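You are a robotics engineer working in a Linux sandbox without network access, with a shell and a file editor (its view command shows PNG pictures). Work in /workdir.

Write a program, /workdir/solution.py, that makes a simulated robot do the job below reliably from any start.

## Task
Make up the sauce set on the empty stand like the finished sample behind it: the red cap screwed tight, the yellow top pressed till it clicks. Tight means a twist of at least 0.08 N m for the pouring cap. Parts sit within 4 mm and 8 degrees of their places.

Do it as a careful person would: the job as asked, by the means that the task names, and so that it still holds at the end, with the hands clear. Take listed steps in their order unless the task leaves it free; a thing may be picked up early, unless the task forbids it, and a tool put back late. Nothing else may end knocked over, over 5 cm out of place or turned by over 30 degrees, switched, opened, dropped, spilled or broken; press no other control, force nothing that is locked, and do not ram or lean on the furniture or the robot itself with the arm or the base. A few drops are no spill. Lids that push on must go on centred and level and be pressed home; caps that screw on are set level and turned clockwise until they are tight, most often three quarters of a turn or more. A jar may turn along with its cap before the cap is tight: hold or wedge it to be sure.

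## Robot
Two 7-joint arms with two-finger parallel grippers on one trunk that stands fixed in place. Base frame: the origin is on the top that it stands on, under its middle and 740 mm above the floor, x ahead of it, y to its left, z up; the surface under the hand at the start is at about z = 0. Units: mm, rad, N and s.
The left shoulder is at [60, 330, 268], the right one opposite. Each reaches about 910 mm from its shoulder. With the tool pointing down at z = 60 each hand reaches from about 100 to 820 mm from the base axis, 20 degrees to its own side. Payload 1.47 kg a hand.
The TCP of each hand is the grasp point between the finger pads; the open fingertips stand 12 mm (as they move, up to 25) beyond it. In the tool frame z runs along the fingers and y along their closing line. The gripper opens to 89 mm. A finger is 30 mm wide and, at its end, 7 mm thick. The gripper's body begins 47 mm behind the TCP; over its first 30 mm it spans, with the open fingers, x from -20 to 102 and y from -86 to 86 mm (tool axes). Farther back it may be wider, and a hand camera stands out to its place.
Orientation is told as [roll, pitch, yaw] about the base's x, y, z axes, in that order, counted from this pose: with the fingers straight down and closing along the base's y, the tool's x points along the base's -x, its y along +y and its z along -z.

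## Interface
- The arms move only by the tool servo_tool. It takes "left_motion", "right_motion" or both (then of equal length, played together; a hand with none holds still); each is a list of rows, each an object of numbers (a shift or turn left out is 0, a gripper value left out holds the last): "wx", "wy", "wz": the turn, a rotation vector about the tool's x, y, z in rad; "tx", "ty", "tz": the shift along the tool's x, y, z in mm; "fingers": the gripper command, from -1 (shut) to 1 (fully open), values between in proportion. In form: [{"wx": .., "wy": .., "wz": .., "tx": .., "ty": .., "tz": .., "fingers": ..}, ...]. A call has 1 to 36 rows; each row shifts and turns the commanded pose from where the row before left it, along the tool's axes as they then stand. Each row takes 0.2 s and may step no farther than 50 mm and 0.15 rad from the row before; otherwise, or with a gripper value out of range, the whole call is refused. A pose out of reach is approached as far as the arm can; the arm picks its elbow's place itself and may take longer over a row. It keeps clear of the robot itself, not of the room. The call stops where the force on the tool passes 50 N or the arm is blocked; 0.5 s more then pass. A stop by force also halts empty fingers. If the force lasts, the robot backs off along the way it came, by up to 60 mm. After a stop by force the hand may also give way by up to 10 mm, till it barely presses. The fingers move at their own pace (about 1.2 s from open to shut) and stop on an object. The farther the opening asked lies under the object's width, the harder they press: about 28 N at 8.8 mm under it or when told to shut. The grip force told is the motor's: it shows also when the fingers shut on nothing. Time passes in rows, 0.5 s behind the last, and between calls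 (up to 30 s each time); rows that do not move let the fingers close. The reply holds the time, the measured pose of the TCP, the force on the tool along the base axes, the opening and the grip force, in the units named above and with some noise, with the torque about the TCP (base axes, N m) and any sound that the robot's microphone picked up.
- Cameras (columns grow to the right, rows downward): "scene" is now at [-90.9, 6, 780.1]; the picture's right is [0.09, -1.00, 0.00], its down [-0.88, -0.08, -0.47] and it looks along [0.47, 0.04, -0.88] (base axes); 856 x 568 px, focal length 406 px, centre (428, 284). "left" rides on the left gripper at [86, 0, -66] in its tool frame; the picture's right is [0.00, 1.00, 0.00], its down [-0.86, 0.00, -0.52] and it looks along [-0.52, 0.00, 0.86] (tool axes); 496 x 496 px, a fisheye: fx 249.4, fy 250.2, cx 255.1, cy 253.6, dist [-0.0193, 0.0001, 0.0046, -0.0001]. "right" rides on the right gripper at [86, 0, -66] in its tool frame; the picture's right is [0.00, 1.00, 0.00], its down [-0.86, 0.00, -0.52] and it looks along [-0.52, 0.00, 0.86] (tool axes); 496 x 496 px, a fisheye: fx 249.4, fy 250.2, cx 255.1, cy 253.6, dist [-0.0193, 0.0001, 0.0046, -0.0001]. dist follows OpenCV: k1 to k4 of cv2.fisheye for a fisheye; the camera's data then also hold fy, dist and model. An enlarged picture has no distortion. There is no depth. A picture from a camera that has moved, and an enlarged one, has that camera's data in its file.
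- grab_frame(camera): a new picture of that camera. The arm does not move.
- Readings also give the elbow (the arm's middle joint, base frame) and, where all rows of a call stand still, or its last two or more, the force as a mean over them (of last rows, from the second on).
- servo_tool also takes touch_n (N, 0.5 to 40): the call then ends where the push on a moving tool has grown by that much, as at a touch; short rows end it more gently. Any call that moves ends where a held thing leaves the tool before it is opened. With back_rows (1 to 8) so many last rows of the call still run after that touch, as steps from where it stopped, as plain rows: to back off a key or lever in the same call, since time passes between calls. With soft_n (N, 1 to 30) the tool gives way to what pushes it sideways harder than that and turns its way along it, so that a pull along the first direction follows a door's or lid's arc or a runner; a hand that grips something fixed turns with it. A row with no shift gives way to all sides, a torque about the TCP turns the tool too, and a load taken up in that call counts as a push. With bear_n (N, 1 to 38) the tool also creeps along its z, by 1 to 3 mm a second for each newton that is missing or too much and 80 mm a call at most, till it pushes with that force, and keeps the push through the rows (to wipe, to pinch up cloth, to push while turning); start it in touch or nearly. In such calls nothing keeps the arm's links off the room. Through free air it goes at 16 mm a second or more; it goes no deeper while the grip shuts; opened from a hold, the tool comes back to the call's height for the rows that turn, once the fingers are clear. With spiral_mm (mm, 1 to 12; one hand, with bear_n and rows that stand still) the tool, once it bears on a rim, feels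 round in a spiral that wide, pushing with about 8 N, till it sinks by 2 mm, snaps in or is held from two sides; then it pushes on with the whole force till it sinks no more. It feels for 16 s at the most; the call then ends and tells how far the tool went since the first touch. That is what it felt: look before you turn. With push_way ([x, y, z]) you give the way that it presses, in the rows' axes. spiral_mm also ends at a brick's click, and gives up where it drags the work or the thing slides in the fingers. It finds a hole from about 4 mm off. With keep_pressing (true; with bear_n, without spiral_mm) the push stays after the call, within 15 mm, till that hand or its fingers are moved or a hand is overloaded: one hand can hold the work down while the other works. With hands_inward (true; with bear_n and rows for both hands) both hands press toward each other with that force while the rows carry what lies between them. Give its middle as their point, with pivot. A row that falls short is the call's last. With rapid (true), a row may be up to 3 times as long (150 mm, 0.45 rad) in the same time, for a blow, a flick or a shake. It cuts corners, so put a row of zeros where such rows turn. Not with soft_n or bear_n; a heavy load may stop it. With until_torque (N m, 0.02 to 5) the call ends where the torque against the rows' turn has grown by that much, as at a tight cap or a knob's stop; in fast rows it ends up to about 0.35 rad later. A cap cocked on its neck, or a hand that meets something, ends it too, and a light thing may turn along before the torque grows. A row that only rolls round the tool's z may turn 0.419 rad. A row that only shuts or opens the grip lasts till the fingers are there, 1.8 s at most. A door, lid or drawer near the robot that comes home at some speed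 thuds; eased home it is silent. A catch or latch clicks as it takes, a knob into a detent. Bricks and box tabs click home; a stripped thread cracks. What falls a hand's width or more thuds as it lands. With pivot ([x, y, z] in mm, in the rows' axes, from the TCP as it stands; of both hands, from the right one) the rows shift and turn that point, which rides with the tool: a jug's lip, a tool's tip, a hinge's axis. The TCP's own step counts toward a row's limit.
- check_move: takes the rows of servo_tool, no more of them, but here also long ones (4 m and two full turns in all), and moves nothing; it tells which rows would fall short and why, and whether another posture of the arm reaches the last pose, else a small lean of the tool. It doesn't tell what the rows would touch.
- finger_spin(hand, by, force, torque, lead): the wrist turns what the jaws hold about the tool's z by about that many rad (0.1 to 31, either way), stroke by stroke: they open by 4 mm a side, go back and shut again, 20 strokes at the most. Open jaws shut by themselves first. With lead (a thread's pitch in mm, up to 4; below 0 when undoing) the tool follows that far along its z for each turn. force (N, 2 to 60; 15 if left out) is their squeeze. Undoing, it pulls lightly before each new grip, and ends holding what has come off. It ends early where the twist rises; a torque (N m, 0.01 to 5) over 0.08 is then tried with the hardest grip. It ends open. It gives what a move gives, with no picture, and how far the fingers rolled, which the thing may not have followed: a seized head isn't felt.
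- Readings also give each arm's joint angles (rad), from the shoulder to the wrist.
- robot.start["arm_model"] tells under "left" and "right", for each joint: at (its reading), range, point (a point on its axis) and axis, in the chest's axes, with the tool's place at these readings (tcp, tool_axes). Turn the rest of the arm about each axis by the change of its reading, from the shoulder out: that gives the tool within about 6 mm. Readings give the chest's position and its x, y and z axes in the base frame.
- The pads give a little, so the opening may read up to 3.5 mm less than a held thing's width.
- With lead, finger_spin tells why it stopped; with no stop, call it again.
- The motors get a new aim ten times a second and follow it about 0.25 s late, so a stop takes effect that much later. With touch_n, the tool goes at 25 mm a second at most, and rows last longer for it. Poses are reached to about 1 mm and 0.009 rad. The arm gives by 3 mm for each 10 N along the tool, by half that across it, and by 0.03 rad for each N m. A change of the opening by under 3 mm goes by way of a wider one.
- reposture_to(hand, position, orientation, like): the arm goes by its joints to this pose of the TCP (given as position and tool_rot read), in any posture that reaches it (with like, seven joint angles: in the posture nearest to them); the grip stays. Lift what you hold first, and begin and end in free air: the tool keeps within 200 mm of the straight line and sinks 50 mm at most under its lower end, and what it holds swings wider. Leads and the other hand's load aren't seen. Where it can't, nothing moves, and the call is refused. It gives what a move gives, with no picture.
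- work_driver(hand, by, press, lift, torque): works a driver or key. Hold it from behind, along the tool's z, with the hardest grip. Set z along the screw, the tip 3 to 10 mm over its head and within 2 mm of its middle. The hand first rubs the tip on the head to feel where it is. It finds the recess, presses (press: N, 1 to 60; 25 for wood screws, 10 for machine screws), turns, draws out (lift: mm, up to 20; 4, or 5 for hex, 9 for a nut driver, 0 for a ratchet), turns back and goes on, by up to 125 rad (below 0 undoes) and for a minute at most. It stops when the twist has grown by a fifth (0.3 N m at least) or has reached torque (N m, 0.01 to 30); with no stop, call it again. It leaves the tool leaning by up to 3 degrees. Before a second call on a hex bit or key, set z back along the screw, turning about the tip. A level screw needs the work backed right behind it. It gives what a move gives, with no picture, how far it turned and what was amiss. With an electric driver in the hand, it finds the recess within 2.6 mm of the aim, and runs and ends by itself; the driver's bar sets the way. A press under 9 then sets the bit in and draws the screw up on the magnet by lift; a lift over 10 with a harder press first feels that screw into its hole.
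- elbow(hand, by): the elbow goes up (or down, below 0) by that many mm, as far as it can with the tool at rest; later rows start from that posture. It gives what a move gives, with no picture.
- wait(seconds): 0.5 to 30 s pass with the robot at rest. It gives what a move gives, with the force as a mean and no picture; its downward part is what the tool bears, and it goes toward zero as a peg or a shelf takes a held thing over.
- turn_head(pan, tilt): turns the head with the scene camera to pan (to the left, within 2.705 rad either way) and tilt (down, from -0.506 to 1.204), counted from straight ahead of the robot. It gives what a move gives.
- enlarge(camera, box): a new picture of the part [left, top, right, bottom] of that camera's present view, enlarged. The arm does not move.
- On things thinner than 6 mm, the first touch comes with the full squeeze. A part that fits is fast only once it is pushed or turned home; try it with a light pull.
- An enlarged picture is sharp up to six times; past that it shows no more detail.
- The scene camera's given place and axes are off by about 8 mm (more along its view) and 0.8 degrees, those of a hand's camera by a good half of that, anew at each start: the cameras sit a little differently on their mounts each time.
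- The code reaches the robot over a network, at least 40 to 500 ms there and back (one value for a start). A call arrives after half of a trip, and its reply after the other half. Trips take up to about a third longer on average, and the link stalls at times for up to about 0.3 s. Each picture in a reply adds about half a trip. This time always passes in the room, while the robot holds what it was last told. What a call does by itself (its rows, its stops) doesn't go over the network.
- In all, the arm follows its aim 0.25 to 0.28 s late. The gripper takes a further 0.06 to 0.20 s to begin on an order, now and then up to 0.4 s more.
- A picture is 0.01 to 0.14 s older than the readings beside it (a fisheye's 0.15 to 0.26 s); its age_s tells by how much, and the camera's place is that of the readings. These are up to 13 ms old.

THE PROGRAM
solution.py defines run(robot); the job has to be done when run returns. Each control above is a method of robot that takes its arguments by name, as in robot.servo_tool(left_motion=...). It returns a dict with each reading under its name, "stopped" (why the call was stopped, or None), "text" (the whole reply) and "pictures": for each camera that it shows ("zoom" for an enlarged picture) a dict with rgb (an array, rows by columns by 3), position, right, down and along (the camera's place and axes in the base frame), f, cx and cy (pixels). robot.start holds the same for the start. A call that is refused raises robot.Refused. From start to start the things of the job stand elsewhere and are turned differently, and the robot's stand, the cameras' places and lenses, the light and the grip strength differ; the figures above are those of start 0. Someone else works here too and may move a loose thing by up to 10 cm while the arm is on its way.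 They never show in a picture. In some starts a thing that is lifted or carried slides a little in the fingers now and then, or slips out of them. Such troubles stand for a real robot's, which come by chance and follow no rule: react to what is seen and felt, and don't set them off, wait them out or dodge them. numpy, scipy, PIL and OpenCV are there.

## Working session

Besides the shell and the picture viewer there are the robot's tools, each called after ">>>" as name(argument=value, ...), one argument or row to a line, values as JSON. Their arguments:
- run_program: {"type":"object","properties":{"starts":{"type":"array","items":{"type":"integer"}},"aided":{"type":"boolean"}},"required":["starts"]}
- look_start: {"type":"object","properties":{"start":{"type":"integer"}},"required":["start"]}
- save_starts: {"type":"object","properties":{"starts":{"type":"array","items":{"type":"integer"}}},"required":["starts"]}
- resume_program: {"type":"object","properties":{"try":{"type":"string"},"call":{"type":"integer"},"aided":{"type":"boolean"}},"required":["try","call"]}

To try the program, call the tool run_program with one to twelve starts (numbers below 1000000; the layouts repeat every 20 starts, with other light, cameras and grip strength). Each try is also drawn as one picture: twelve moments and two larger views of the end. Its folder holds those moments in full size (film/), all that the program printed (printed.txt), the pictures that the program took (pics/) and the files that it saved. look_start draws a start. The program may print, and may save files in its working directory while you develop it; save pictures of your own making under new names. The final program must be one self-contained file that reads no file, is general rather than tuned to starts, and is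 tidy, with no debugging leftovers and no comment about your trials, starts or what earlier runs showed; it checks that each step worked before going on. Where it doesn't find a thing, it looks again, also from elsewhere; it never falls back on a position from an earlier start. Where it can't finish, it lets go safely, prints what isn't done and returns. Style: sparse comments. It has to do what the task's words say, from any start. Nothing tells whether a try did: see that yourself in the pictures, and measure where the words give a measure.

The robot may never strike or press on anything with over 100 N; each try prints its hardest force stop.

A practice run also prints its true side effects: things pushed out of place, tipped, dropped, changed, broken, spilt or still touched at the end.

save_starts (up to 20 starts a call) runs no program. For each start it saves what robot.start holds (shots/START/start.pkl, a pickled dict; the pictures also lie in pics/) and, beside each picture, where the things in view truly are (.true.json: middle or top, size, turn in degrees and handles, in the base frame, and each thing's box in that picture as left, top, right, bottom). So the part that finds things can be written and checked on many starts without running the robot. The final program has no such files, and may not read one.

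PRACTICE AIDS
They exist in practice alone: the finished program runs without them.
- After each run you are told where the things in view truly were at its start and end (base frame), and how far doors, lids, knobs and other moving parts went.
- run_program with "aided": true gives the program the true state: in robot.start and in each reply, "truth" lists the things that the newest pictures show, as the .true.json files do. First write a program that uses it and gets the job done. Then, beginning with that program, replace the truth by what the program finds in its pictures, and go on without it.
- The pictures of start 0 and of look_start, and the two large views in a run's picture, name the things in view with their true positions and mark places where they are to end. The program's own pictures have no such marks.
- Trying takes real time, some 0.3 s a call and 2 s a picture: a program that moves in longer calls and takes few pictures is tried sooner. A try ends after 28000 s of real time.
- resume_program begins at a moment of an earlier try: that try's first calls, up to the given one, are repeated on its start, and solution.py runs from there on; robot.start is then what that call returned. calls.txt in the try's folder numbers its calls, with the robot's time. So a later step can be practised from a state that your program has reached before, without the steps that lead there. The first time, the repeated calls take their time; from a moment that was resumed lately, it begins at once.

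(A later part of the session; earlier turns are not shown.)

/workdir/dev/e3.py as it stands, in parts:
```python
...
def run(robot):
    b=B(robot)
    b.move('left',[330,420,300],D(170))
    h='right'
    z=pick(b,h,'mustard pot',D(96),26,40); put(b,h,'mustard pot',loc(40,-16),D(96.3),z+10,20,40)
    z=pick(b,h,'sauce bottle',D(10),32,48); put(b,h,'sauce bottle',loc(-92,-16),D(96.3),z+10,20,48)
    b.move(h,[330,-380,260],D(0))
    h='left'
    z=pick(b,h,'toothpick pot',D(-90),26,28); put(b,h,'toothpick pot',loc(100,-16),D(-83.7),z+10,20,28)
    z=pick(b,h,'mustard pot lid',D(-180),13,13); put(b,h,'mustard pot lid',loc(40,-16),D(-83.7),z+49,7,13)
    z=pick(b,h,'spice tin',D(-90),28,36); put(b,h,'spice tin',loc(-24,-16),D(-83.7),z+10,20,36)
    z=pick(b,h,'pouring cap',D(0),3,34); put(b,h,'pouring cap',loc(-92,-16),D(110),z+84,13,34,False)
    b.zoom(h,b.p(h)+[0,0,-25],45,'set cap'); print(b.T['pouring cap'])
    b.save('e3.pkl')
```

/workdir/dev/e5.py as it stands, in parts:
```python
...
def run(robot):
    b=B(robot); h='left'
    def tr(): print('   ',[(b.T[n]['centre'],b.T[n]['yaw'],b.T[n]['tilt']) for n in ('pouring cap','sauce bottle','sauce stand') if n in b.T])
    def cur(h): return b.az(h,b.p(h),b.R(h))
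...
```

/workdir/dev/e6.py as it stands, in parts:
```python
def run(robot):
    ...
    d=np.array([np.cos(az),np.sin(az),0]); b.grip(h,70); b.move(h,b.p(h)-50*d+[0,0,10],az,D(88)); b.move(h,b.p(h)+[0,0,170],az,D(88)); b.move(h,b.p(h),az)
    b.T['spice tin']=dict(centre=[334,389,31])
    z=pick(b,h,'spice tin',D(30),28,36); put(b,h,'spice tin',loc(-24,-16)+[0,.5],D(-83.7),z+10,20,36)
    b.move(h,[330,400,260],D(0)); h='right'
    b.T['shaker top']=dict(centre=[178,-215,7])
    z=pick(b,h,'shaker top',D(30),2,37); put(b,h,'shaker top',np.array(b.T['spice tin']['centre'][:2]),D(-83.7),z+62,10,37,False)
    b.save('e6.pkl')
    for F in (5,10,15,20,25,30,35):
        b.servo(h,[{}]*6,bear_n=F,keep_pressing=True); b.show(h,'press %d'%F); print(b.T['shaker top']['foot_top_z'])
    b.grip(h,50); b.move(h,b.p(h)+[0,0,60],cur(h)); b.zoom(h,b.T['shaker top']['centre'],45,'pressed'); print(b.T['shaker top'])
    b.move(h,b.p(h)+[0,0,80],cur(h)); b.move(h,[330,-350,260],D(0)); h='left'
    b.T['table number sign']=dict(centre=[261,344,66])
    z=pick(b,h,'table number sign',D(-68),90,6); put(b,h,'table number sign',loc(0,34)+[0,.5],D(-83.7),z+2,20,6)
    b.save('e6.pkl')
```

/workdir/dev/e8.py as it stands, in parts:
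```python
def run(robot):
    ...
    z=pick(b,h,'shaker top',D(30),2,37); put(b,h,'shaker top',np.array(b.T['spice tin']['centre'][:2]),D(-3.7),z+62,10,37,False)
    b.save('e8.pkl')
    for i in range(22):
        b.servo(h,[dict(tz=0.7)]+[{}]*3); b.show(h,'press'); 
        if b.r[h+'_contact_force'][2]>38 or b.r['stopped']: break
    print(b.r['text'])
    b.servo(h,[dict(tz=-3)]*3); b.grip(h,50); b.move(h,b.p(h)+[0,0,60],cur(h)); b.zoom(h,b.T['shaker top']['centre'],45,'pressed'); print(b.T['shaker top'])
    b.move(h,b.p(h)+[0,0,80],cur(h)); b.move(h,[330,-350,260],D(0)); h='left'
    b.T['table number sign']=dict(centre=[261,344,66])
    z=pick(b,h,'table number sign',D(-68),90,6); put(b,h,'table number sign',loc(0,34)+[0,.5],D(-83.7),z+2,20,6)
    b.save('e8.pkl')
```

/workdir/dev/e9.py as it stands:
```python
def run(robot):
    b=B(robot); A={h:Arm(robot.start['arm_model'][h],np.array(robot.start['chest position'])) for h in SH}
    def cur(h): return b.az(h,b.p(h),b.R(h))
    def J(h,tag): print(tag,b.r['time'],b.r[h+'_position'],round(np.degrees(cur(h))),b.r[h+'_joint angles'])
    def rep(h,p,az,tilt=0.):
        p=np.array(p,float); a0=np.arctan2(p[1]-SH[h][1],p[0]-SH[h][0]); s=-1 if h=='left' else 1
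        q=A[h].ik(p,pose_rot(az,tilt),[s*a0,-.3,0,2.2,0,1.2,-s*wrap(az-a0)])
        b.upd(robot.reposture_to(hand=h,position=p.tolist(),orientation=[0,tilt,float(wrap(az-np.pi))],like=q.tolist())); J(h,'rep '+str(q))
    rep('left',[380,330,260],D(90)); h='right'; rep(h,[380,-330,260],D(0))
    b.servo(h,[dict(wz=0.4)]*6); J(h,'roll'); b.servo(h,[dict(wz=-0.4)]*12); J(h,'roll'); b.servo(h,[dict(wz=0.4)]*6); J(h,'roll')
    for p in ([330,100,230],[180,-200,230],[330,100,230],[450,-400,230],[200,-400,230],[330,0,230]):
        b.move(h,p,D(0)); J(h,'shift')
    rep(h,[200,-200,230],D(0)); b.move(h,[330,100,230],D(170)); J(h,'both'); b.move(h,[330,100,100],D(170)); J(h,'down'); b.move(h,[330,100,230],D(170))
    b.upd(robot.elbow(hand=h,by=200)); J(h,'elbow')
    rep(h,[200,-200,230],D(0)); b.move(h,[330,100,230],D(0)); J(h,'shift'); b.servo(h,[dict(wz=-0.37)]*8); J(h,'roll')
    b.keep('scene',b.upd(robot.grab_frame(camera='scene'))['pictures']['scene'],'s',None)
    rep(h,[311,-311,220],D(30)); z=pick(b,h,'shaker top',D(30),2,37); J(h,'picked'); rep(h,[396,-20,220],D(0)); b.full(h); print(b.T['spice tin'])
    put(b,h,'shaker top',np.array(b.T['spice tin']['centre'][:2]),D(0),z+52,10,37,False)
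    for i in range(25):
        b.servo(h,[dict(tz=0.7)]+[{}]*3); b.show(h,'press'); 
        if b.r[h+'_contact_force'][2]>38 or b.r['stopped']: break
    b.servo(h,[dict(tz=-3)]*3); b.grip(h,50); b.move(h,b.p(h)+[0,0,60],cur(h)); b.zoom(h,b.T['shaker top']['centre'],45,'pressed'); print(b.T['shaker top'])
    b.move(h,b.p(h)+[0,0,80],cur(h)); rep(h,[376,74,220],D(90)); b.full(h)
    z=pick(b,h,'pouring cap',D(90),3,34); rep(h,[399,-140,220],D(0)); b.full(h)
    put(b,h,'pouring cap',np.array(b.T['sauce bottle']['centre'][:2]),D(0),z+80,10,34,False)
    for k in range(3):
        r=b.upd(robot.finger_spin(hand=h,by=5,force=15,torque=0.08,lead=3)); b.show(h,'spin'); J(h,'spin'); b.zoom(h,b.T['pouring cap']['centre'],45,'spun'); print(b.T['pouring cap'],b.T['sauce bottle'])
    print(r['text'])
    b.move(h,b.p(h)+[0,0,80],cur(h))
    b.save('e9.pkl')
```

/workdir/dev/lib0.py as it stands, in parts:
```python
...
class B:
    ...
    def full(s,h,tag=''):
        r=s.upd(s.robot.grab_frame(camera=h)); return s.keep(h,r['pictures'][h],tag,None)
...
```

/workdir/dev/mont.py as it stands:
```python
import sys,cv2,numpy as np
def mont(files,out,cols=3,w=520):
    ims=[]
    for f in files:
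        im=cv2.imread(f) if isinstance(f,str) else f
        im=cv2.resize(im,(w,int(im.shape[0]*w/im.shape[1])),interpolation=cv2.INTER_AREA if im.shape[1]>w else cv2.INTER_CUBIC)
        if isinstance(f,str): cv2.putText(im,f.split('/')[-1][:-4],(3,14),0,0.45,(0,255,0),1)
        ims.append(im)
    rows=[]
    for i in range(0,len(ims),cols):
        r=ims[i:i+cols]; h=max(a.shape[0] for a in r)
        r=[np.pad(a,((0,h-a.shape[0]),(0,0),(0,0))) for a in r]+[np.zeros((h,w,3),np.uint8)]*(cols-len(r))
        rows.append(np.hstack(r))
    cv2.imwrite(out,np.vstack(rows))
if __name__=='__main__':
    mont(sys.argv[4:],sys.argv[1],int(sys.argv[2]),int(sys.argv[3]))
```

View /workdir/dev/m.png

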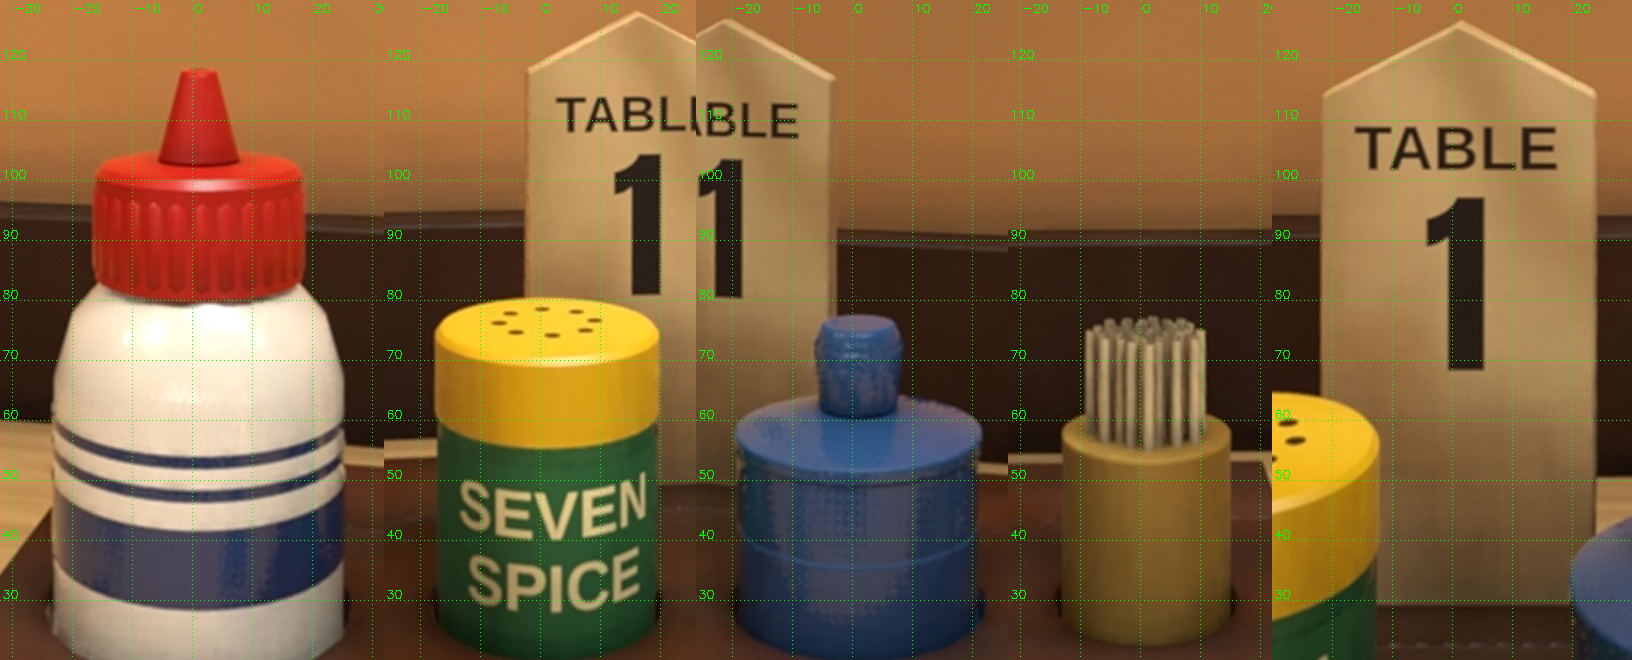

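```bash
mkdir -p /workdir/src && cd /workdir && cat > src/a_geometry.py <<'E'
"""Make up the sauce set on the empty stand like the finished sample behind it.

Poses are 4 x 4 matrices in the base frame; a thing's origin is the middle of its foot.
"""
from functools import lru_cache

import cv2
import numpy as np
from numpy.linalg import inv, norm
from scipy.optimize import least_squares

rad = np.radians


class Trouble(Exception):
    """A step did not work."""


# ---------------------------------------------------------------- geometry

def frame(position=(0, 0, 0), turn=(0, 0, 0)):
    pose = np.eye(4)
    pose[:3, :3] = cv2.Rodrigues(np.array(turn, float))[0]
    pose[:3, 3] = position
    return pose


def upright(position, yaw=0.0):
    return frame(position, (0, 0, yaw))


def raised(pose, height):
    return frame((0, 0, height)) @ pose


def apply(pose, points):
    return points @ pose[:3, :3].T + pose[:3, 3]


def turn_of(pose):
    m = pose[:3, :3]
    axis = np.array([m[2, 1] - m[1, 2], m[0, 2] - m[2, 0], m[1, 0] - m[0, 1]]) / 2
    return axis * np.arctan2(norm(axis), (np.trace(m) - 1) / 2) / max(norm(axis), 1e-12)


def yaw_of(pose):
    return np.arctan2(-pose[0, 1], pose[1, 1])


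def lean_of(pose):
    return np.arccos(np.clip(pose[2, 2], -1, 1))


def apart(a, b):
    return norm(a[:2, 3] - b[:2, 3])


def wrap(angle, period=2 * np.pi):
    return (angle + period / 2) % period - period / 2


def unit(v):
    return v / np.maximum(norm(v, axis=-1, keepdims=True), 1e-9)


def grid(*axes):
    return np.stack(np.meshgrid(*axes, indexing='ij'), -1).reshape(-1, len(axes))


def span(half, step):
    n = int(round(half / step))
    return np.arange(-n, n + 1) * step


def line(a, b, step=2.0):
    """Points and tangents, side by side in one array like all curves."""
    a, b = np.array(a, float), np.array(b, float)
    n = max(1, int(norm(b - a) / step))
    return np.hstack([a + np.outer((np.arange(n) + 0.5) / n, b - a), np.tile(unit(b - a), (n, 1))])


def ring(radius, centre, count=None):
    count = count or max(12, int(3 * radius))
    a = np.arange(count) * 2 * np.pi / count
    c, s, o = np.cos(a), np.sin(a), np.zeros(count)
    return np.hstack([np.array(centre) + radius * np.stack([c, s, o], 1), np.stack([-s, c, o], 1)])


def loop(corners, step=2.0):
    return np.vstack([line(a, b, step) for a, b in zip(corners, np.roll(corners, -1, 0))])


def rectangle(x0, x1, y0, y1):
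    return np.array([(x0, y0), (x1, y0), (x1, y1), (x0, y1)], float)


def level(polygon, z):
    return np.column_stack([polygon, np.full(len(polygon), float(z))])


class Prism:
    """A convex, anticlockwise polygon drawn out from z0 to z1."""

    def __init__(self, polygon, z0, z1, pose=np.eye(4), step=4.0):
        low, high = apply(pose, level(polygon, z0)), apply(pose, level(polygon, z1))
        axis = pose[:3, 2]
        self.normals = np.vstack([unit(np.cross(np.roll(low, -1, 0) - low, axis)), axis, -axis])
        self.offsets = (self.normals * np.vstack([low, high[0], low[0]])).sum(1)
        self.edges = np.vstack([loop(low, step), loop(high, step)] + [line(a, b, step) for a, b in zip(low, high)])
        self.points = np.vstack([low, high, self.edges[:, :3]])

    def distance(self, points):
        return (points @ self.normals.T - self.offsets).max(-1)

    def outline(self, eye):
        return self.edges


def box(x0, x1, y0, y1, z0, z1, **options):
    return Prism(rectangle(x0, x1, y0, y1), z0, z1, **options)


class Round:
    """A solid of revolution: (radius, z, colour of the face that follows), from the foot up."""

    def __init__(self, *nodes):
        self.nodes = np.array([(0, nodes[0][1])] + [n[:2] for n in nodes] + [(0, nodes[-1][1])], float)
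        self.colours = [None] + [n[2] for n in nodes]
        self.steps = np.diff(self.nodes, axis=0)
        self.normals = unit(self.steps[:, ::-1] * [1, -1])
        self.points = np.vstack([ring(r, (0, 0, z), 16)[:, :3] for r, z in self.nodes[1:-1]])

    def distance(self, points):
        rel = np.stack([norm(points[..., :2], axis=-1), points[..., 2]], -1)[..., None, :] - self.nodes[:-1]
        along = np.clip((rel * self.steps).sum(-1) / (self.steps ** 2).sum(-1), 0, 1)
        gap = norm(rel - along[..., None] * self.steps, axis=-1).min(-1)
        beside = (rel[..., 1] >= 0) != (rel[..., 1] >= self.steps[:, 1])
        crossings = beside & ((rel * self.normals).sum(-1) * self.steps[:, 1] < 0)
        return np.where(crossings.sum(-1) % 2, -gap, gap)

    def face_normals(self, face, circle):
        return np.column_stack([circle[:, [4, 3]] * [1, -1] * self.normals[face, 0],
                                np.full(len(circle), self.normals[face, 1])])

    def outline(self, eye):
        curves = []
        for i in range(1, len(self.nodes) - 1):
            (r, z), (r1, z1), (out, up) = self.nodes[i], self.nodes[i + 1], self.normals[i]
            circle = ring(r, (0, 0, z))
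            before, after = ((self.face_normals(f, circle) * (eye - circle[:, :3])).sum(1) > 0 for f in (i - 1, i))
            curves.append(circle[before | after if self.colours[i - 1] != self.colours[i] else before != after])
            cosine = (r - up / out * (eye[2] - z)) / max(norm(eye[:2]), 1) if out > 0.1 else 1
            if abs(cosine) < 1:
                for a in np.arctan2(eye[1], eye[0]) + np.arccos(cosine) * np.array([1, -1]):
                    way = np.array([np.cos(a), np.sin(a)])
                    curves.append(line((*r * way, z), (*r1 * way, z1)))
        return np.vstack(curves)

    def patches(self):
        for i, colour in enumerate(self.colours):
            if colour in COLOURS:
                for share in (0.3, 0.7) if norm(self.steps[i]) > 8 else (0.5,):
                    r, z = self.nodes[i] + share * self.steps[i]
                    circle = ring(r, (0, 0, z), 10)
                    yield colour, np.hstack([circle[:, :3], self.face_normals(i, circle)])


class Shape:
    """Solids with their visible edges, further curves, solids without clear edges, and coloured patches."""

    def __init__(self, *solids, curves=(), blurred=(), patches=None, border=None):
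        self.solids, self.curves, self.blurred = solids, list(curves), tuple(blurred)
        self.points = np.vstack([s.points for s in solids + self.blurred])
        self.radius, self.height = norm(self.points[:, :2], axis=1).max(), self.points[:, 2].max()
        self.round = isinstance(solids[0], Round)
        self.patches, self.border = patches or {}, border
        if self.round:
            for colour, patch in solids[0].patches():
                self.patches[colour] = np.vstack([self.patches.get(colour, patch[:0]), patch])
            self.border = ring(self.radius + 7 + self.height / 6, (0, 0, self.height / 2), 16)[:, :3]

    def distance(self, points):
        return np.min([s.distance(points) for s in self.solids + self.blurred], 0)

    def outline(self, eye):
        return np.vstack([s.outline(eye) for s in self.solids] + self.curves)


def distances(points, bodies, within=40.0):
    """Signed distance from each point to the nearest (shape, pose); more than `within` counts as that."""
    result = np.full(points.shape[:-1], float(within))
    for shape, pose in bodies:
        local = apply(inv(pose), points)
        near = ((local > shape.points.min(0) - within) & (local < shape.points.max(0) + within)).all(-1)
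        if near.any():
            result[near] = np.minimum(result[near], shape.distance(local[near]))
    return result


def clearance(bodies, obstacles):
    return distances(np.vstack([apply(pose, shape.points) for shape, pose in bodies]), obstacles).min()


def facing_up(polygon, z):
    return np.hstack([level(polygon, z), np.tile([0, 0, 1], (len(polygon), 1))])


# ---------------------------------------------------------------- the things

# Mean and spread of (log brightness, log red/green, log blue/green) against the table's colour.
COLOURS = {
    'red': ((-0.8, 1.3, 0.5), (0.4, 0.4, 0.25)),
    'yellow': ((-0.1, 0.0, -0.6), (0.3, 0.12, 0.25)),
    'green': ((-0.8, -0.6, 0.0), (0.4, 0.25, 0.25)),
    'chili': ((-0.4, 0.5, 0.2), (0.3, 0.2, 0.15)),
    'blue': ((-0.5, -0.5, 0.7), (0.4, 0.25, 0.25)),
    'slate': ((-0.7, -0.3, 0.45), (0.4, 0.15, 0.25)),
    'mustard': ((-0.5, 0.0, -0.3), (0.4, 0.12, 0.25)),
    'white': ((0.2, -0.12, 0.25), (0.3, 0.1, 0.15)),
    'sauce': ((-1.1, 0.0, 0.35), (0.4, 0.2, 0.25)),
    'ochre': ((-0.6, 0.05, -0.25), (0.3, 0.12, 0.15)),
    'picks': ((-0.6, -0.05, 0.05), (0.3, 0.1, 0.15)),
    'walnut': ((-1.0, 0.1, 0.35), (0.4, 0.15, 0.2)),
}

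SHAPES = {
    'bottle': Shape(Round((24, 0, 'foot'), (24, 30, 'band'), (24, 42, 'stripes'), (24, 53, 'stripes'),
                          (24, 57, 'white'), (21, 69, 'white'), (17, 73.5, 'white'), (13.7, 74.5, 'neck'),
                          (13.7, 87, 'neck'), (10.7, 87, 'sauce'))),
    'cap': Shape(Round((17.2, 0, 'red'), (17.2, 16, 'red'), (15.5, 18, 'red'), (7, 19.5, 'red'),
                       (2.8, 34, 'red'))),
    'tin': Shape(Round((18, 0, 'green'), (18, 50, 'green'), (15.5, 52, 'neck'), (15.5, 61, 'neck'),
                       (14, 61, 'chili'))),
    'top': Shape(Round((18.5, 0, 'yellow'), (18.5, 12.5, 'yellow'), (17, 14, 'yellow'))),
    'pot': Shape(Round((20, 0, 'slate'), (20, 46, 'blue'), (16.7, 46, 'inside'), (16.7, 36, 'mustard'))),
    'lid': Shape(Round((20.5, 7, 'blue'), (20.5, 9, 'blue'), (6, 13, 'blue'), (7.3, 22.5, 'blue'),
                       (5.5, 27, 'blue')), blurred=[Round((15, 0, None), (15, 7, None))]),
    'picks': Shape(Round((14, 0, 'ochre'), (14, 48, 'rim')), blurred=[Round((10, 48, None), (10, 64, None))],
                   patches={'picks': facing_up(ring(4, (0, 0, 0), 6)[:, :2], 60)}),
    'sign': Shape(Prism(np.array([(-23, 0), (23, 0), (23, 104), (0, 116), (-23, 104)], float), -3, 3,
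                        frame(turn=(np.pi / 2, 0, 0)), 2.0)),
    'holder': Shape(box(-35, 35, -30, 30, 0, 8), box(-35, 35, -14, -4, 8, 24), box(-35, 35, 4, 14, 8, 24),
                    patches={'walnut': facing_up(grid(span(26, 13), span(22, 11)), 10)},
                    border=loop(level(rectangle(-48, 48, -43, 43), 8), 20)[:, :3]),
    'stand': Shape(box(-128, 128, -50, 50, 0, 30, step=5.0),
                   curves=[ring(r, (x, -16, 30)) for x, r in ((-92, 25), (-24, 19), (40, 21), (100, 15))]
                   + [loop(level(rectangle(-24, 24, 30, 38), 30))],
                   patches={'walnut': facing_up(grid(span(116, 29), span(38, 19)), 26)},
                   border=loop(level(rectangle(-148, 148, -70, 70), 15), 30)[:, :3]),
}
E
cat > src/b_vision.py <<'E'


# ---------------------------------------------------------------- vision

class View:
    """A picture with its camera; `fix` is the correction of the camera's mount."""

    def __init__(self, picture, fix=np.eye(4), blockers=()):
        self.picture, self.blockers = picture, list(blockers)
        u, _, vt = np.linalg.svd(np.column_stack([picture[k] for k in ('right', 'down', 'along')]))
        self.given = frame(picture['position'])
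        self.given[:3, :3] = u @ vt
        self.mount(fix)
        self.fisheye = picture.get('model') == 'fisheye'
        self.rgb = picture['rgb'].astype(np.float32)
        self.lab = cv2.GaussianBlur(cv2.cvtColor(self.rgb / 255, cv2.COLOR_RGB2Lab), (0, 0), 0.7)
        self.cache = {}

    def mount(self, fix):
        pose = self.given @ fix
        self.eye, self.inward = pose[:3, 3], inv(pose)

    def project(self, points):
        lens, local = self.picture, apply(self.inward, points)
        if self.fisheye:
            off = np.maximum(norm(local[..., :2], axis=-1), 1e-9)
            angle = np.arctan2(off, local[..., 2])
            scale = angle * np.polyval([*lens['dist'][::-1], 1], angle ** 2) / off
        else:
            scale = 1 / np.maximum(local[..., 2], 1)
        focal = np.array([lens['f'], lens.get('fy', lens['f'])])
        return local[..., :2] * scale[..., None] * focal + [lens['cx'] - 0.5, lens['cy'] - 0.5]

    def shows(self, pixels):
        inside = ((pixels > 3) & (pixels < np.array(self.rgb.shape[1::-1]) - 4)).all(-1)
        if self.fisheye:
            inside &= norm(pixels - [self.picture['cx'], self.picture['cy']], axis=-1) < 1.02 * self.picture['f']
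        return inside

    def scale(self, pose):
        """Pixels for a millimetre at that place."""
        return self.picture['f'] / norm(pose[:3, 3] - self.eye)

    @staticmethod
    def sample(image, pixels):
        flat = pixels.reshape(-1, 2).astype(np.float32)
        padded = np.pad(flat, ((0, -len(flat) % 512), (0, 0))).reshape(-1, 512, 2)
        values = cv2.remap(image, padded, None, cv2.INTER_LINEAR, borderMode=cv2.BORDER_REPLICATE)
        return values.reshape(-1, *image.shape[2:])[:len(flat)].reshape(pixels.shape[:-1] + image.shape[2:])

    def tones(self):
        """Log brightness and two log colour ratios of each pixel, against the table's."""
        if 'tones' not in self.cache:
            r, g, b = cv2.split(np.log(cv2.GaussianBlur(self.rgb, (0, 0), 0.7) + 10))
            tones = cv2.merge([(r + g + b) / 3, r - g, b - g])
            pixels = self.project(level(grid(np.arange(100, 520, 12), span(460, 12)), 0))
            table = self.sample(tones, pixels[self.shows(pixels)])
            wooden = table[:, 2] < np.percentile(table[:, 2], 60)
            self.cache['tones'] = tones - np.median(table[wooden], 0)
        return self.cache['tones']

    def likeness(self, colour):
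        if colour not in self.cache:
            mean, spread = np.array(COLOURS[colour], np.float32)
            self.cache[colour] = 1 / (1 + (((self.tones() - mean) / spread) ** 2).sum(-1) ** 2 / 25)
        return self.cache[colour]

    def grain(self, blur):
        """The direction of the edges near each pixel as a doubled angle, of length 1 at a clear edge."""
        blur = round(max(1.0, blur) * 2) / 2
        if blur not in self.cache:
            fine = max(0.6, blur / 2.5)
            smooth = cv2.GaussianBlur(self.lab, (0, 0), fine)
            gx, gy = (cv2.Sobel(smooth, cv2.CV_32F, *d, scale=fine / 8) for d in ((1, 0), (0, 1)))
            xx, yy, xy = (cv2.GaussianBlur(p.sum(-1), (0, 0), blur * 0.7) for p in (gx * gx, gy * gy, gx * gy))
            self.cache[blur] = cv2.merge([xx - yy, 2 * xy]) / (xx + yy + 0.6)[..., None]
        return self.cache[blur]

    def visible(self, shape, pose, others=()):
        """The edges of a thing that this camera can see, in the thing's frame."""
        curve = shape.outline(apply(inv(pose), self.eye))
        points = apply(pose, curve[:, :3])
        steps = np.cumsum(np.minimum(0.8 * 1.25 ** np.arange(48), 5.0))
        rays = points[:, None] + unit(self.eye - points)[:, None] * steps[:, None]
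        free = distances(rays, [(shape, pose)], 1).min(1) > -0.15
        ahead = steps < norm(self.eye - points, axis=1)[:, None] - 25
        free &= ((distances(rays, self.blockers, 2) > 1) & (distances(rays, others, 1) > -0.5) | ~ahead).all(1)
        return curve[free & self.shows(self.project(points))]

    def across(self, pose, curve):
        """Pixels of a curve and its normals in the picture."""
        pixels = self.project(apply(pose, curve[:, :3]))
        tangent = unit(self.project(apply(pose, curve[:, :3] + 0.1 * curve[:, 3:])) - pixels)
        return pixels, tangent[:, ::-1] * [-1, 1]

    def edges(self, pose, curve, reach):
        """For each point of a curve the edge found across it within `reach` mm: pixel, normal, weight."""
        pixels, normals = self.across(pose, curve)
        reach = max(1.5, reach * self.scale(pose))
        offsets = np.arange(-int(reach) - 3, int(reach) + 4)
        probes = pixels[:, None] + offsets[:, None] * normals[:, None]
        side = normals[:, None, ::-1] * [1, -1]
        profile = np.mean([self.sample(self.lab, probes + s * side) for s in (-1.2, 0, 1.2)], 0)
        slope = norm(profile[:, 2:] - profile[:, :-2], axis=2) / 2
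        left, mid, right = slope[:, :-2], slope[:, 1:-1], slope[:, 2:]
        places = offsets[2:-2] + 0.5 * (left - right) / np.minimum(left - 2 * mid + right, -1e-6)
        merit = np.sqrt(mid) * ((mid >= left) & (mid > right)) * np.exp(-np.minimum(places / reach, 9) ** 2)
        best = np.arange(len(curve)), merit.argmax(1)
        weight = (merit[best] > 0) * np.clip((mid[best] - 0.4) / 1.5, 0, 1)
        return pixels + np.clip(places[best], -reach - 2, reach + 2)[:, None] * normals, normals, weight

    def agreement(self, pose, curve, blur, shifts=np.zeros((1, 3))):
        """How well the picture's edges run along a curve, for each shift of it."""
        if len(curve) < 12:
            return np.zeros(len(shifts))
        _, n = self.across(pose, curve)
        doubled = np.column_stack([n[:, 0] ** 2 - n[:, 1] ** 2, 2 * n[:, 0] * n[:, 1]])
        pixels = self.project(apply(pose, curve[:, :3]) + shifts[:, None])
        return (self.sample(self.grain(blur * self.scale(pose)), pixels) * doubled).sum(-1).mean(-1)

    def colouring(self, shape, pose, shifts=np.zeros((1, 3))):
        """How well the colours suit a thing, for each shift of it."""
        sight = unit(self.eye - pose[:3, 3] - shifts)
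        border = self.project(apply(pose, shape.border) + shifts[:, None])
        scores = []
        for colour, patch in shape.patches.items():
            pixels = self.project(apply(pose, patch[:, :3]) + shifts[:, None])
            facing = np.maximum(sight @ (patch[:, 3:] @ pose[:3, :3].T).T, 0) + 1e-3
            within = (self.sample(self.likeness(colour), pixels) * self.shows(pixels) * facing).sum(1) / facing.sum(1)
            scores.append(within * (1 - self.sample(self.likeness(colour), border).mean(1)))
        return np.prod(np.array(scores) + 0.02, 0) ** (1 / len(scores))


def snap(view, shape, pose, reach, spins=(0,), others=(), step=2.0):
    """The best fit to the edges on a grid of level shifts and turns around a pose."""
    shifts = level(grid(span(reach, step), span(reach, step)), 0)
    best = -1, pose
    for spin in spins:
        turned = pose @ upright((0, 0, 0), spin)
        scores = view.agreement(turned, view.visible(shape, turned, others), step * 0.7, shifts)
        if scores.max() > best[0]:
            best = scores.max(), frame(shifts[scores.argmax()]) @ turned
    return best[1]


def misfits(view, pose, curve, found):
    pixels, normals, weight = found
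    error = ((view.project(apply(pose, curve[:, :3])) - pixels) * normals).sum(1)
    return weight * error / max(0.5, 0.15 * view.scale(pose))


def refine(view, shape, pose, slack, others=(), basis=None, reaches=(3, 1.5, 0.8)):
    """Fit a pose to the edges. `slack` is how far it may shift and turn along the axes of `basis`."""
    slack = np.array(slack, float)
    free = slack > 0
    basis = frame(pose[:3, 3]) if basis is None else basis
    start = inv(basis) @ pose

    def moved(x):
        twist = np.zeros(6)
        twist[free] = x * slack[free]
        return basis @ frame(twist[:3], twist[3:]) @ start

    x = np.zeros(free.sum())
    for reach in reaches:
        curve = view.visible(shape, moved(x), others)
        if len(curve) < 12:
            return pose, 0.0
        found = view.edges(moved(x), curve, reach)
        x = least_squares(lambda x: np.r_[misfits(view, moved(x), curve, found), np.tile(x / 2, 16)],
                          x, loss='cauchy', f_scale=max(1.0, reach), xtol=1e-3).x
    return moved(x), view.agreement(moved(x), curve, 0.4)[0]


def fit_standing(view, shape, pose, reach=12, others=()):
    spins = (0,) if shape.round else span(0.1, 2.5 / shape.radius)
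    pose = snap(view, shape, pose, reach, spins, others)
    return refine(view, shape, pose, (9, 9, 0, 0, 0, 0 if shape.round else 0.1), others)


def candidates(view, shape, places, count=4, others=()):
    """Likely poses of a thing standing on the table at one of `places`, best first, as (merit, pose)."""
    places = places[view.shows(view.project(places))]
    if not len(places):
        return []
    yaws = np.zeros(1) if shape.round else np.arange(0, np.pi, rad(10))
    scores = np.array([view.colouring(shape, upright((0, 0, 0), yaw), places) for yaw in yaws])
    found = []
    for _ in range(count):
        k, i = np.unravel_index(scores.argmax(), scores.shape)
        if scores[k, i] < 0.12:
            break
        scores[:, norm(places - places[i], axis=1) < shape.radius] = 0
        fits = [fit_standing(view, shape, upright(places[i], yaws[k] + flip), 14, others)
                for flip in ((0, np.pi) if shape.curves else (0,))]
        pose, support = max(fits, key=lambda fit: fit[1])
        found.append((max(support, 0) * np.sqrt(view.colouring(shape, pose)[0]), pose))
    return sorted(found, key=lambda item: -item[0])


def fit_mount(views, shape, pose):
    """Solve for a camera's mount and the pose of a thing that it saw from several places."""
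    def place(x):
        for view in views:
            view.mount(frame(x[:3], x[3:6] / 300))
        return frame((x[6], x[7], 0)) @ pose @ upright((0, 0, 0), x[8] / 100)

    def residuals(x, sights):
        now = place(x)
        return np.concatenate([misfits(view, now, *sight) for view, sight in zip(views, sights)] + [x[:6] / 3])

    x = np.zeros(9)
    guesses = [fit_standing(view, shape, pose, 24)[0] for view in views]
    guesses = [refine(view, shape, guess, (9, 9, 9, 0, 0, 0.1))[0] for view, guess in zip(views, guesses)]
    for softness in (8, 3, 1.5, 1):
        curves = [view.visible(shape, guess) for view, guess in zip(views, guesses)]
        sights = [(curve, view.edges(guess, curve, softness ** 0.5)) for view, guess, curve in zip(views, guesses, curves)]
        x = least_squares(residuals, x, loss='cauchy', f_scale=softness, xtol=1e-4, args=(sights,)).x
        guesses = [place(x)] * len(views)
    support = min(view.agreement(guesses[0], curve, 0.4)[0] for view, curve in zip(views, curves))
    return frame(x[:3], x[3:6] / 300), guesses[0], support
E
cat > dev/util.py <<'E'
import sys,pickle,glob,json,time; sys.path.insert(0,'/workdir/dev')
from mont import mont
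for f in sorted(glob.glob('/workdir/src/*.py')): exec(compile(open(f).read(),f,'exec'))
np.set_printoptions(precision=2,suppress=True,linewidth=200)
TN={'bottle':'sauce bottle','cap':'pouring cap','tin':'spice tin','top':'shaker top','pot':'mustard pot','lid':'mustard pot lid','picks':'toothpick pot','sign':'table number sign','holder':'sign holder','stand':'sauce stand'}
NT={v:k for k,v in TN.items()}
def tpose(t): return upright((*t['centre'][:2],t['foot_top_z'][0]),rad(t['yaw']))
def draw(v,items,size=400,crop=True):
    px=np.vstack([v.project(apply(p,s.points)) for s,p,*_ in items]); c=(px.min(0)+px.max(0))/2; h=(px.max(0)-px.min(0)).max()*0.62
    if not crop: c=np.array(v.rgb.shape[1::-1])/2; h=c.max()
    k=size/2/h; M=np.array([[k,0,size/2-k*c[0]],[0,k,size/2-k*c[1]]]); im=cv2.warpAffine(v.picture['rgb'][:,:,::-1],M,(size,size),flags=cv2.INTER_CUBIC)
    for s,p,*o in items:
        cu=v.visible(s,p,*o)
        for q in (v.project(apply(p,cu[:,:3]))-c)*k+size/2: cv2.circle(im,(int(q[0]*16),int(q[1]*16)),14,(0,255,0),-1,cv2.LINE_AA,4)
    return im
def label(im,t,y=14): cv2.putText(im,t,(3,y),0,.45,(0,0,0),3); cv2.putText(im,t,(3,y),0,.45,(255,255,255),1); return im
E
cat > dev/t1.py <<'E'
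from util import *
S=pickle.load(open('runs/005_start0/e2.pkl','rb'))
for kind in (0,1):
    Z=[s for s in S if bool(s['box'])==kind and s['tag']=='stand']
    if not Z: continue
    t=time.time(); fix,pose,sup=fit_mount([View(s) for s in Z[::3]],SHAPES['stand'],upright((345,80,0),rad(-85)))
    print(kind,len(Z),fix[:3,3],np.degrees(turn_of(fix)),pose[:3,3],np.degrees(yaw_of(pose)),sup,time.time()-t)
S=pickle.load(open('runs/004_start0/e1.pkl','rb')); FIX={}
for h in ('right','left'):
  for kind in (0,1):
    Z=[s for s in S if bool(s['box'])==kind and s['tag']=='stand' and s['hand']==h]
    t=time.time(); f,pose,sup=fit_mount([View(s) for s in Z],SHAPES['stand'],upright((345,80,0),rad(-85))); FIX[h]=f
    print(h,kind,len(Z),f[:3,3],np.degrees(turn_of(f)),pose[:3,3],np.degrees(yaw_of(pose)),sup,time.time()-t)
FIX['right']=fix; F=pickle.load(open('dev/fix0.pkl','rb'))['left']; FIX['left']=frame(F[:3],F[3:]); pickle.dump(FIX,open('dev/fix1.pkl','wb'))
ims=[]
for s in S:
    if s['tag'] in NT and s['box']:
      for n in [NT[s['tag']]]+['holder']*(NT[s['tag']]=='sign'):
        v=View(s,FIX[s['hand']]); t=s['truth'][TN[n]]; p0=tpose(t); t0=time.time()
        p,sup=fit_standing(v,SHAPES[n],frame((5,-4,0))@p0); p2,s2=refine(v,SHAPES[n],p,(9,9,9,0,0,0 if SHAPES[n].round else .1),reaches=(1.5,.8))
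        print(n,p[:3,3]-p0[:3,3],round(sup,2),p2[:3,3]-p0[:3,3],round(s2,2),round(time.time()-t0,2)); ims.append(draw(v,[(SHAPES[n],p)],300))
mont(ims,'dev/m.png',6,300)
E
python dev/t1.py
```

```text
1 18 [ 0.15  0.81 -1.94] [ 0.18  0.19 -0.25] [340.1   87.07   0.  ] -83.69441091889603 0.8025005960711566 1.6050684452056885
right 0 5 [ 1.28  0.75 -2.31] [ 0.14  0.05 -0.14] [340.26  87.23   0.  ] -83.88703773354679 0.8353405816672771 1.6583251953125
right 1 5 [-0.39  0.47 -1.85] [ 0.15  0.33 -0.54] [340.23  87.22   0.  ] -83.38473338714778 0.8611487741649744 1.2530901432037354
left 0 4 [-2.41  4.33 -4.01] [-0.3   0.18 -0.02] [340.29  86.52   0.  ] -83.80837579581014 0.8434869684302151 1.3506369590759277
left 1 4 [-4.03  3.75 -3.29] [-0.34  0.44 -0.31] [340.27  86.47   0.  ] -83.41637177763587 0.8304746301991333 1.1018786430358887
bottle [0.11 0.38 0.  ] 0.61 [ 0.1  -0.08 -1.07] 0.62 0.06
bottle [0.4 0.2 0. ] 0.58 [ 0.19  0.57 -0.97] 0.6 0.06
top [-0.42 -0.66  0.  ] 0.93 [-0.41 -0.33  0.52] 0.93 0.04
top [ 0.19 -0.1   0.  ] 0.92 [ 0.33 -0.32  0.42] 0.92 0.04
pot [ 0.06 -0.59  0.  ] 0.76 [ 0.07 -0.42  0.27] 0.76 0.05
pot [0.35 0.08 0.  ] 0.8 [ 0.41 -0.03  0.19] 0.8 0.05
cap [ 0.61 -0.72  0.  ] 0.89 [-0.11 -1.7   2.44] 0.88 0.04
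cap [-0.14 -1.02  0.  ] 0.85 [ 0.69 -0.63  1.63] 0.85 0.04
lid [0.59 0.04 0.  ] 0.86 [ 1.03  0.64 -1.18] 0.86 0.04
lid [-0.69 -0.84  0.  ] 0.9 [ 0.75 -0.26  2.15] 0.89 0.05
picks [ 0.42 -0.38  0.  ] 0.77 [ 0.54 -0.21 -0.43] 0.77 0.05
picks [-0.55 -0.67  0.  ] 0.89 [-0.57 -0.67 -0.02] 0.89 0.05
tin [-0.73 -1.82  0.  ] 0.68 [-1.   -2.18  0.69] 0.67 0.05
tin [1.26 0.13 0.  ] 0.77 [ 0.82 -0.   -0.66] 0.78 0.05
sign [4.5  3.69 0.  ] 0.4 [4.39 3.59 0.3 ] 0.4 0.05
holder [-1.4 -1.6  0. ] 0.48 [-1.49 -1.77  0.48] 0.48 0.06
sign [ 0.66 -0.47  0.  ] 0.66 [-0.58 -1.02 -1.79] 0.67 0.05
holder [ 1.41 -0.36  0.  ] 0.42 [2.5  0.13 2.59] 0.41 0.06
```

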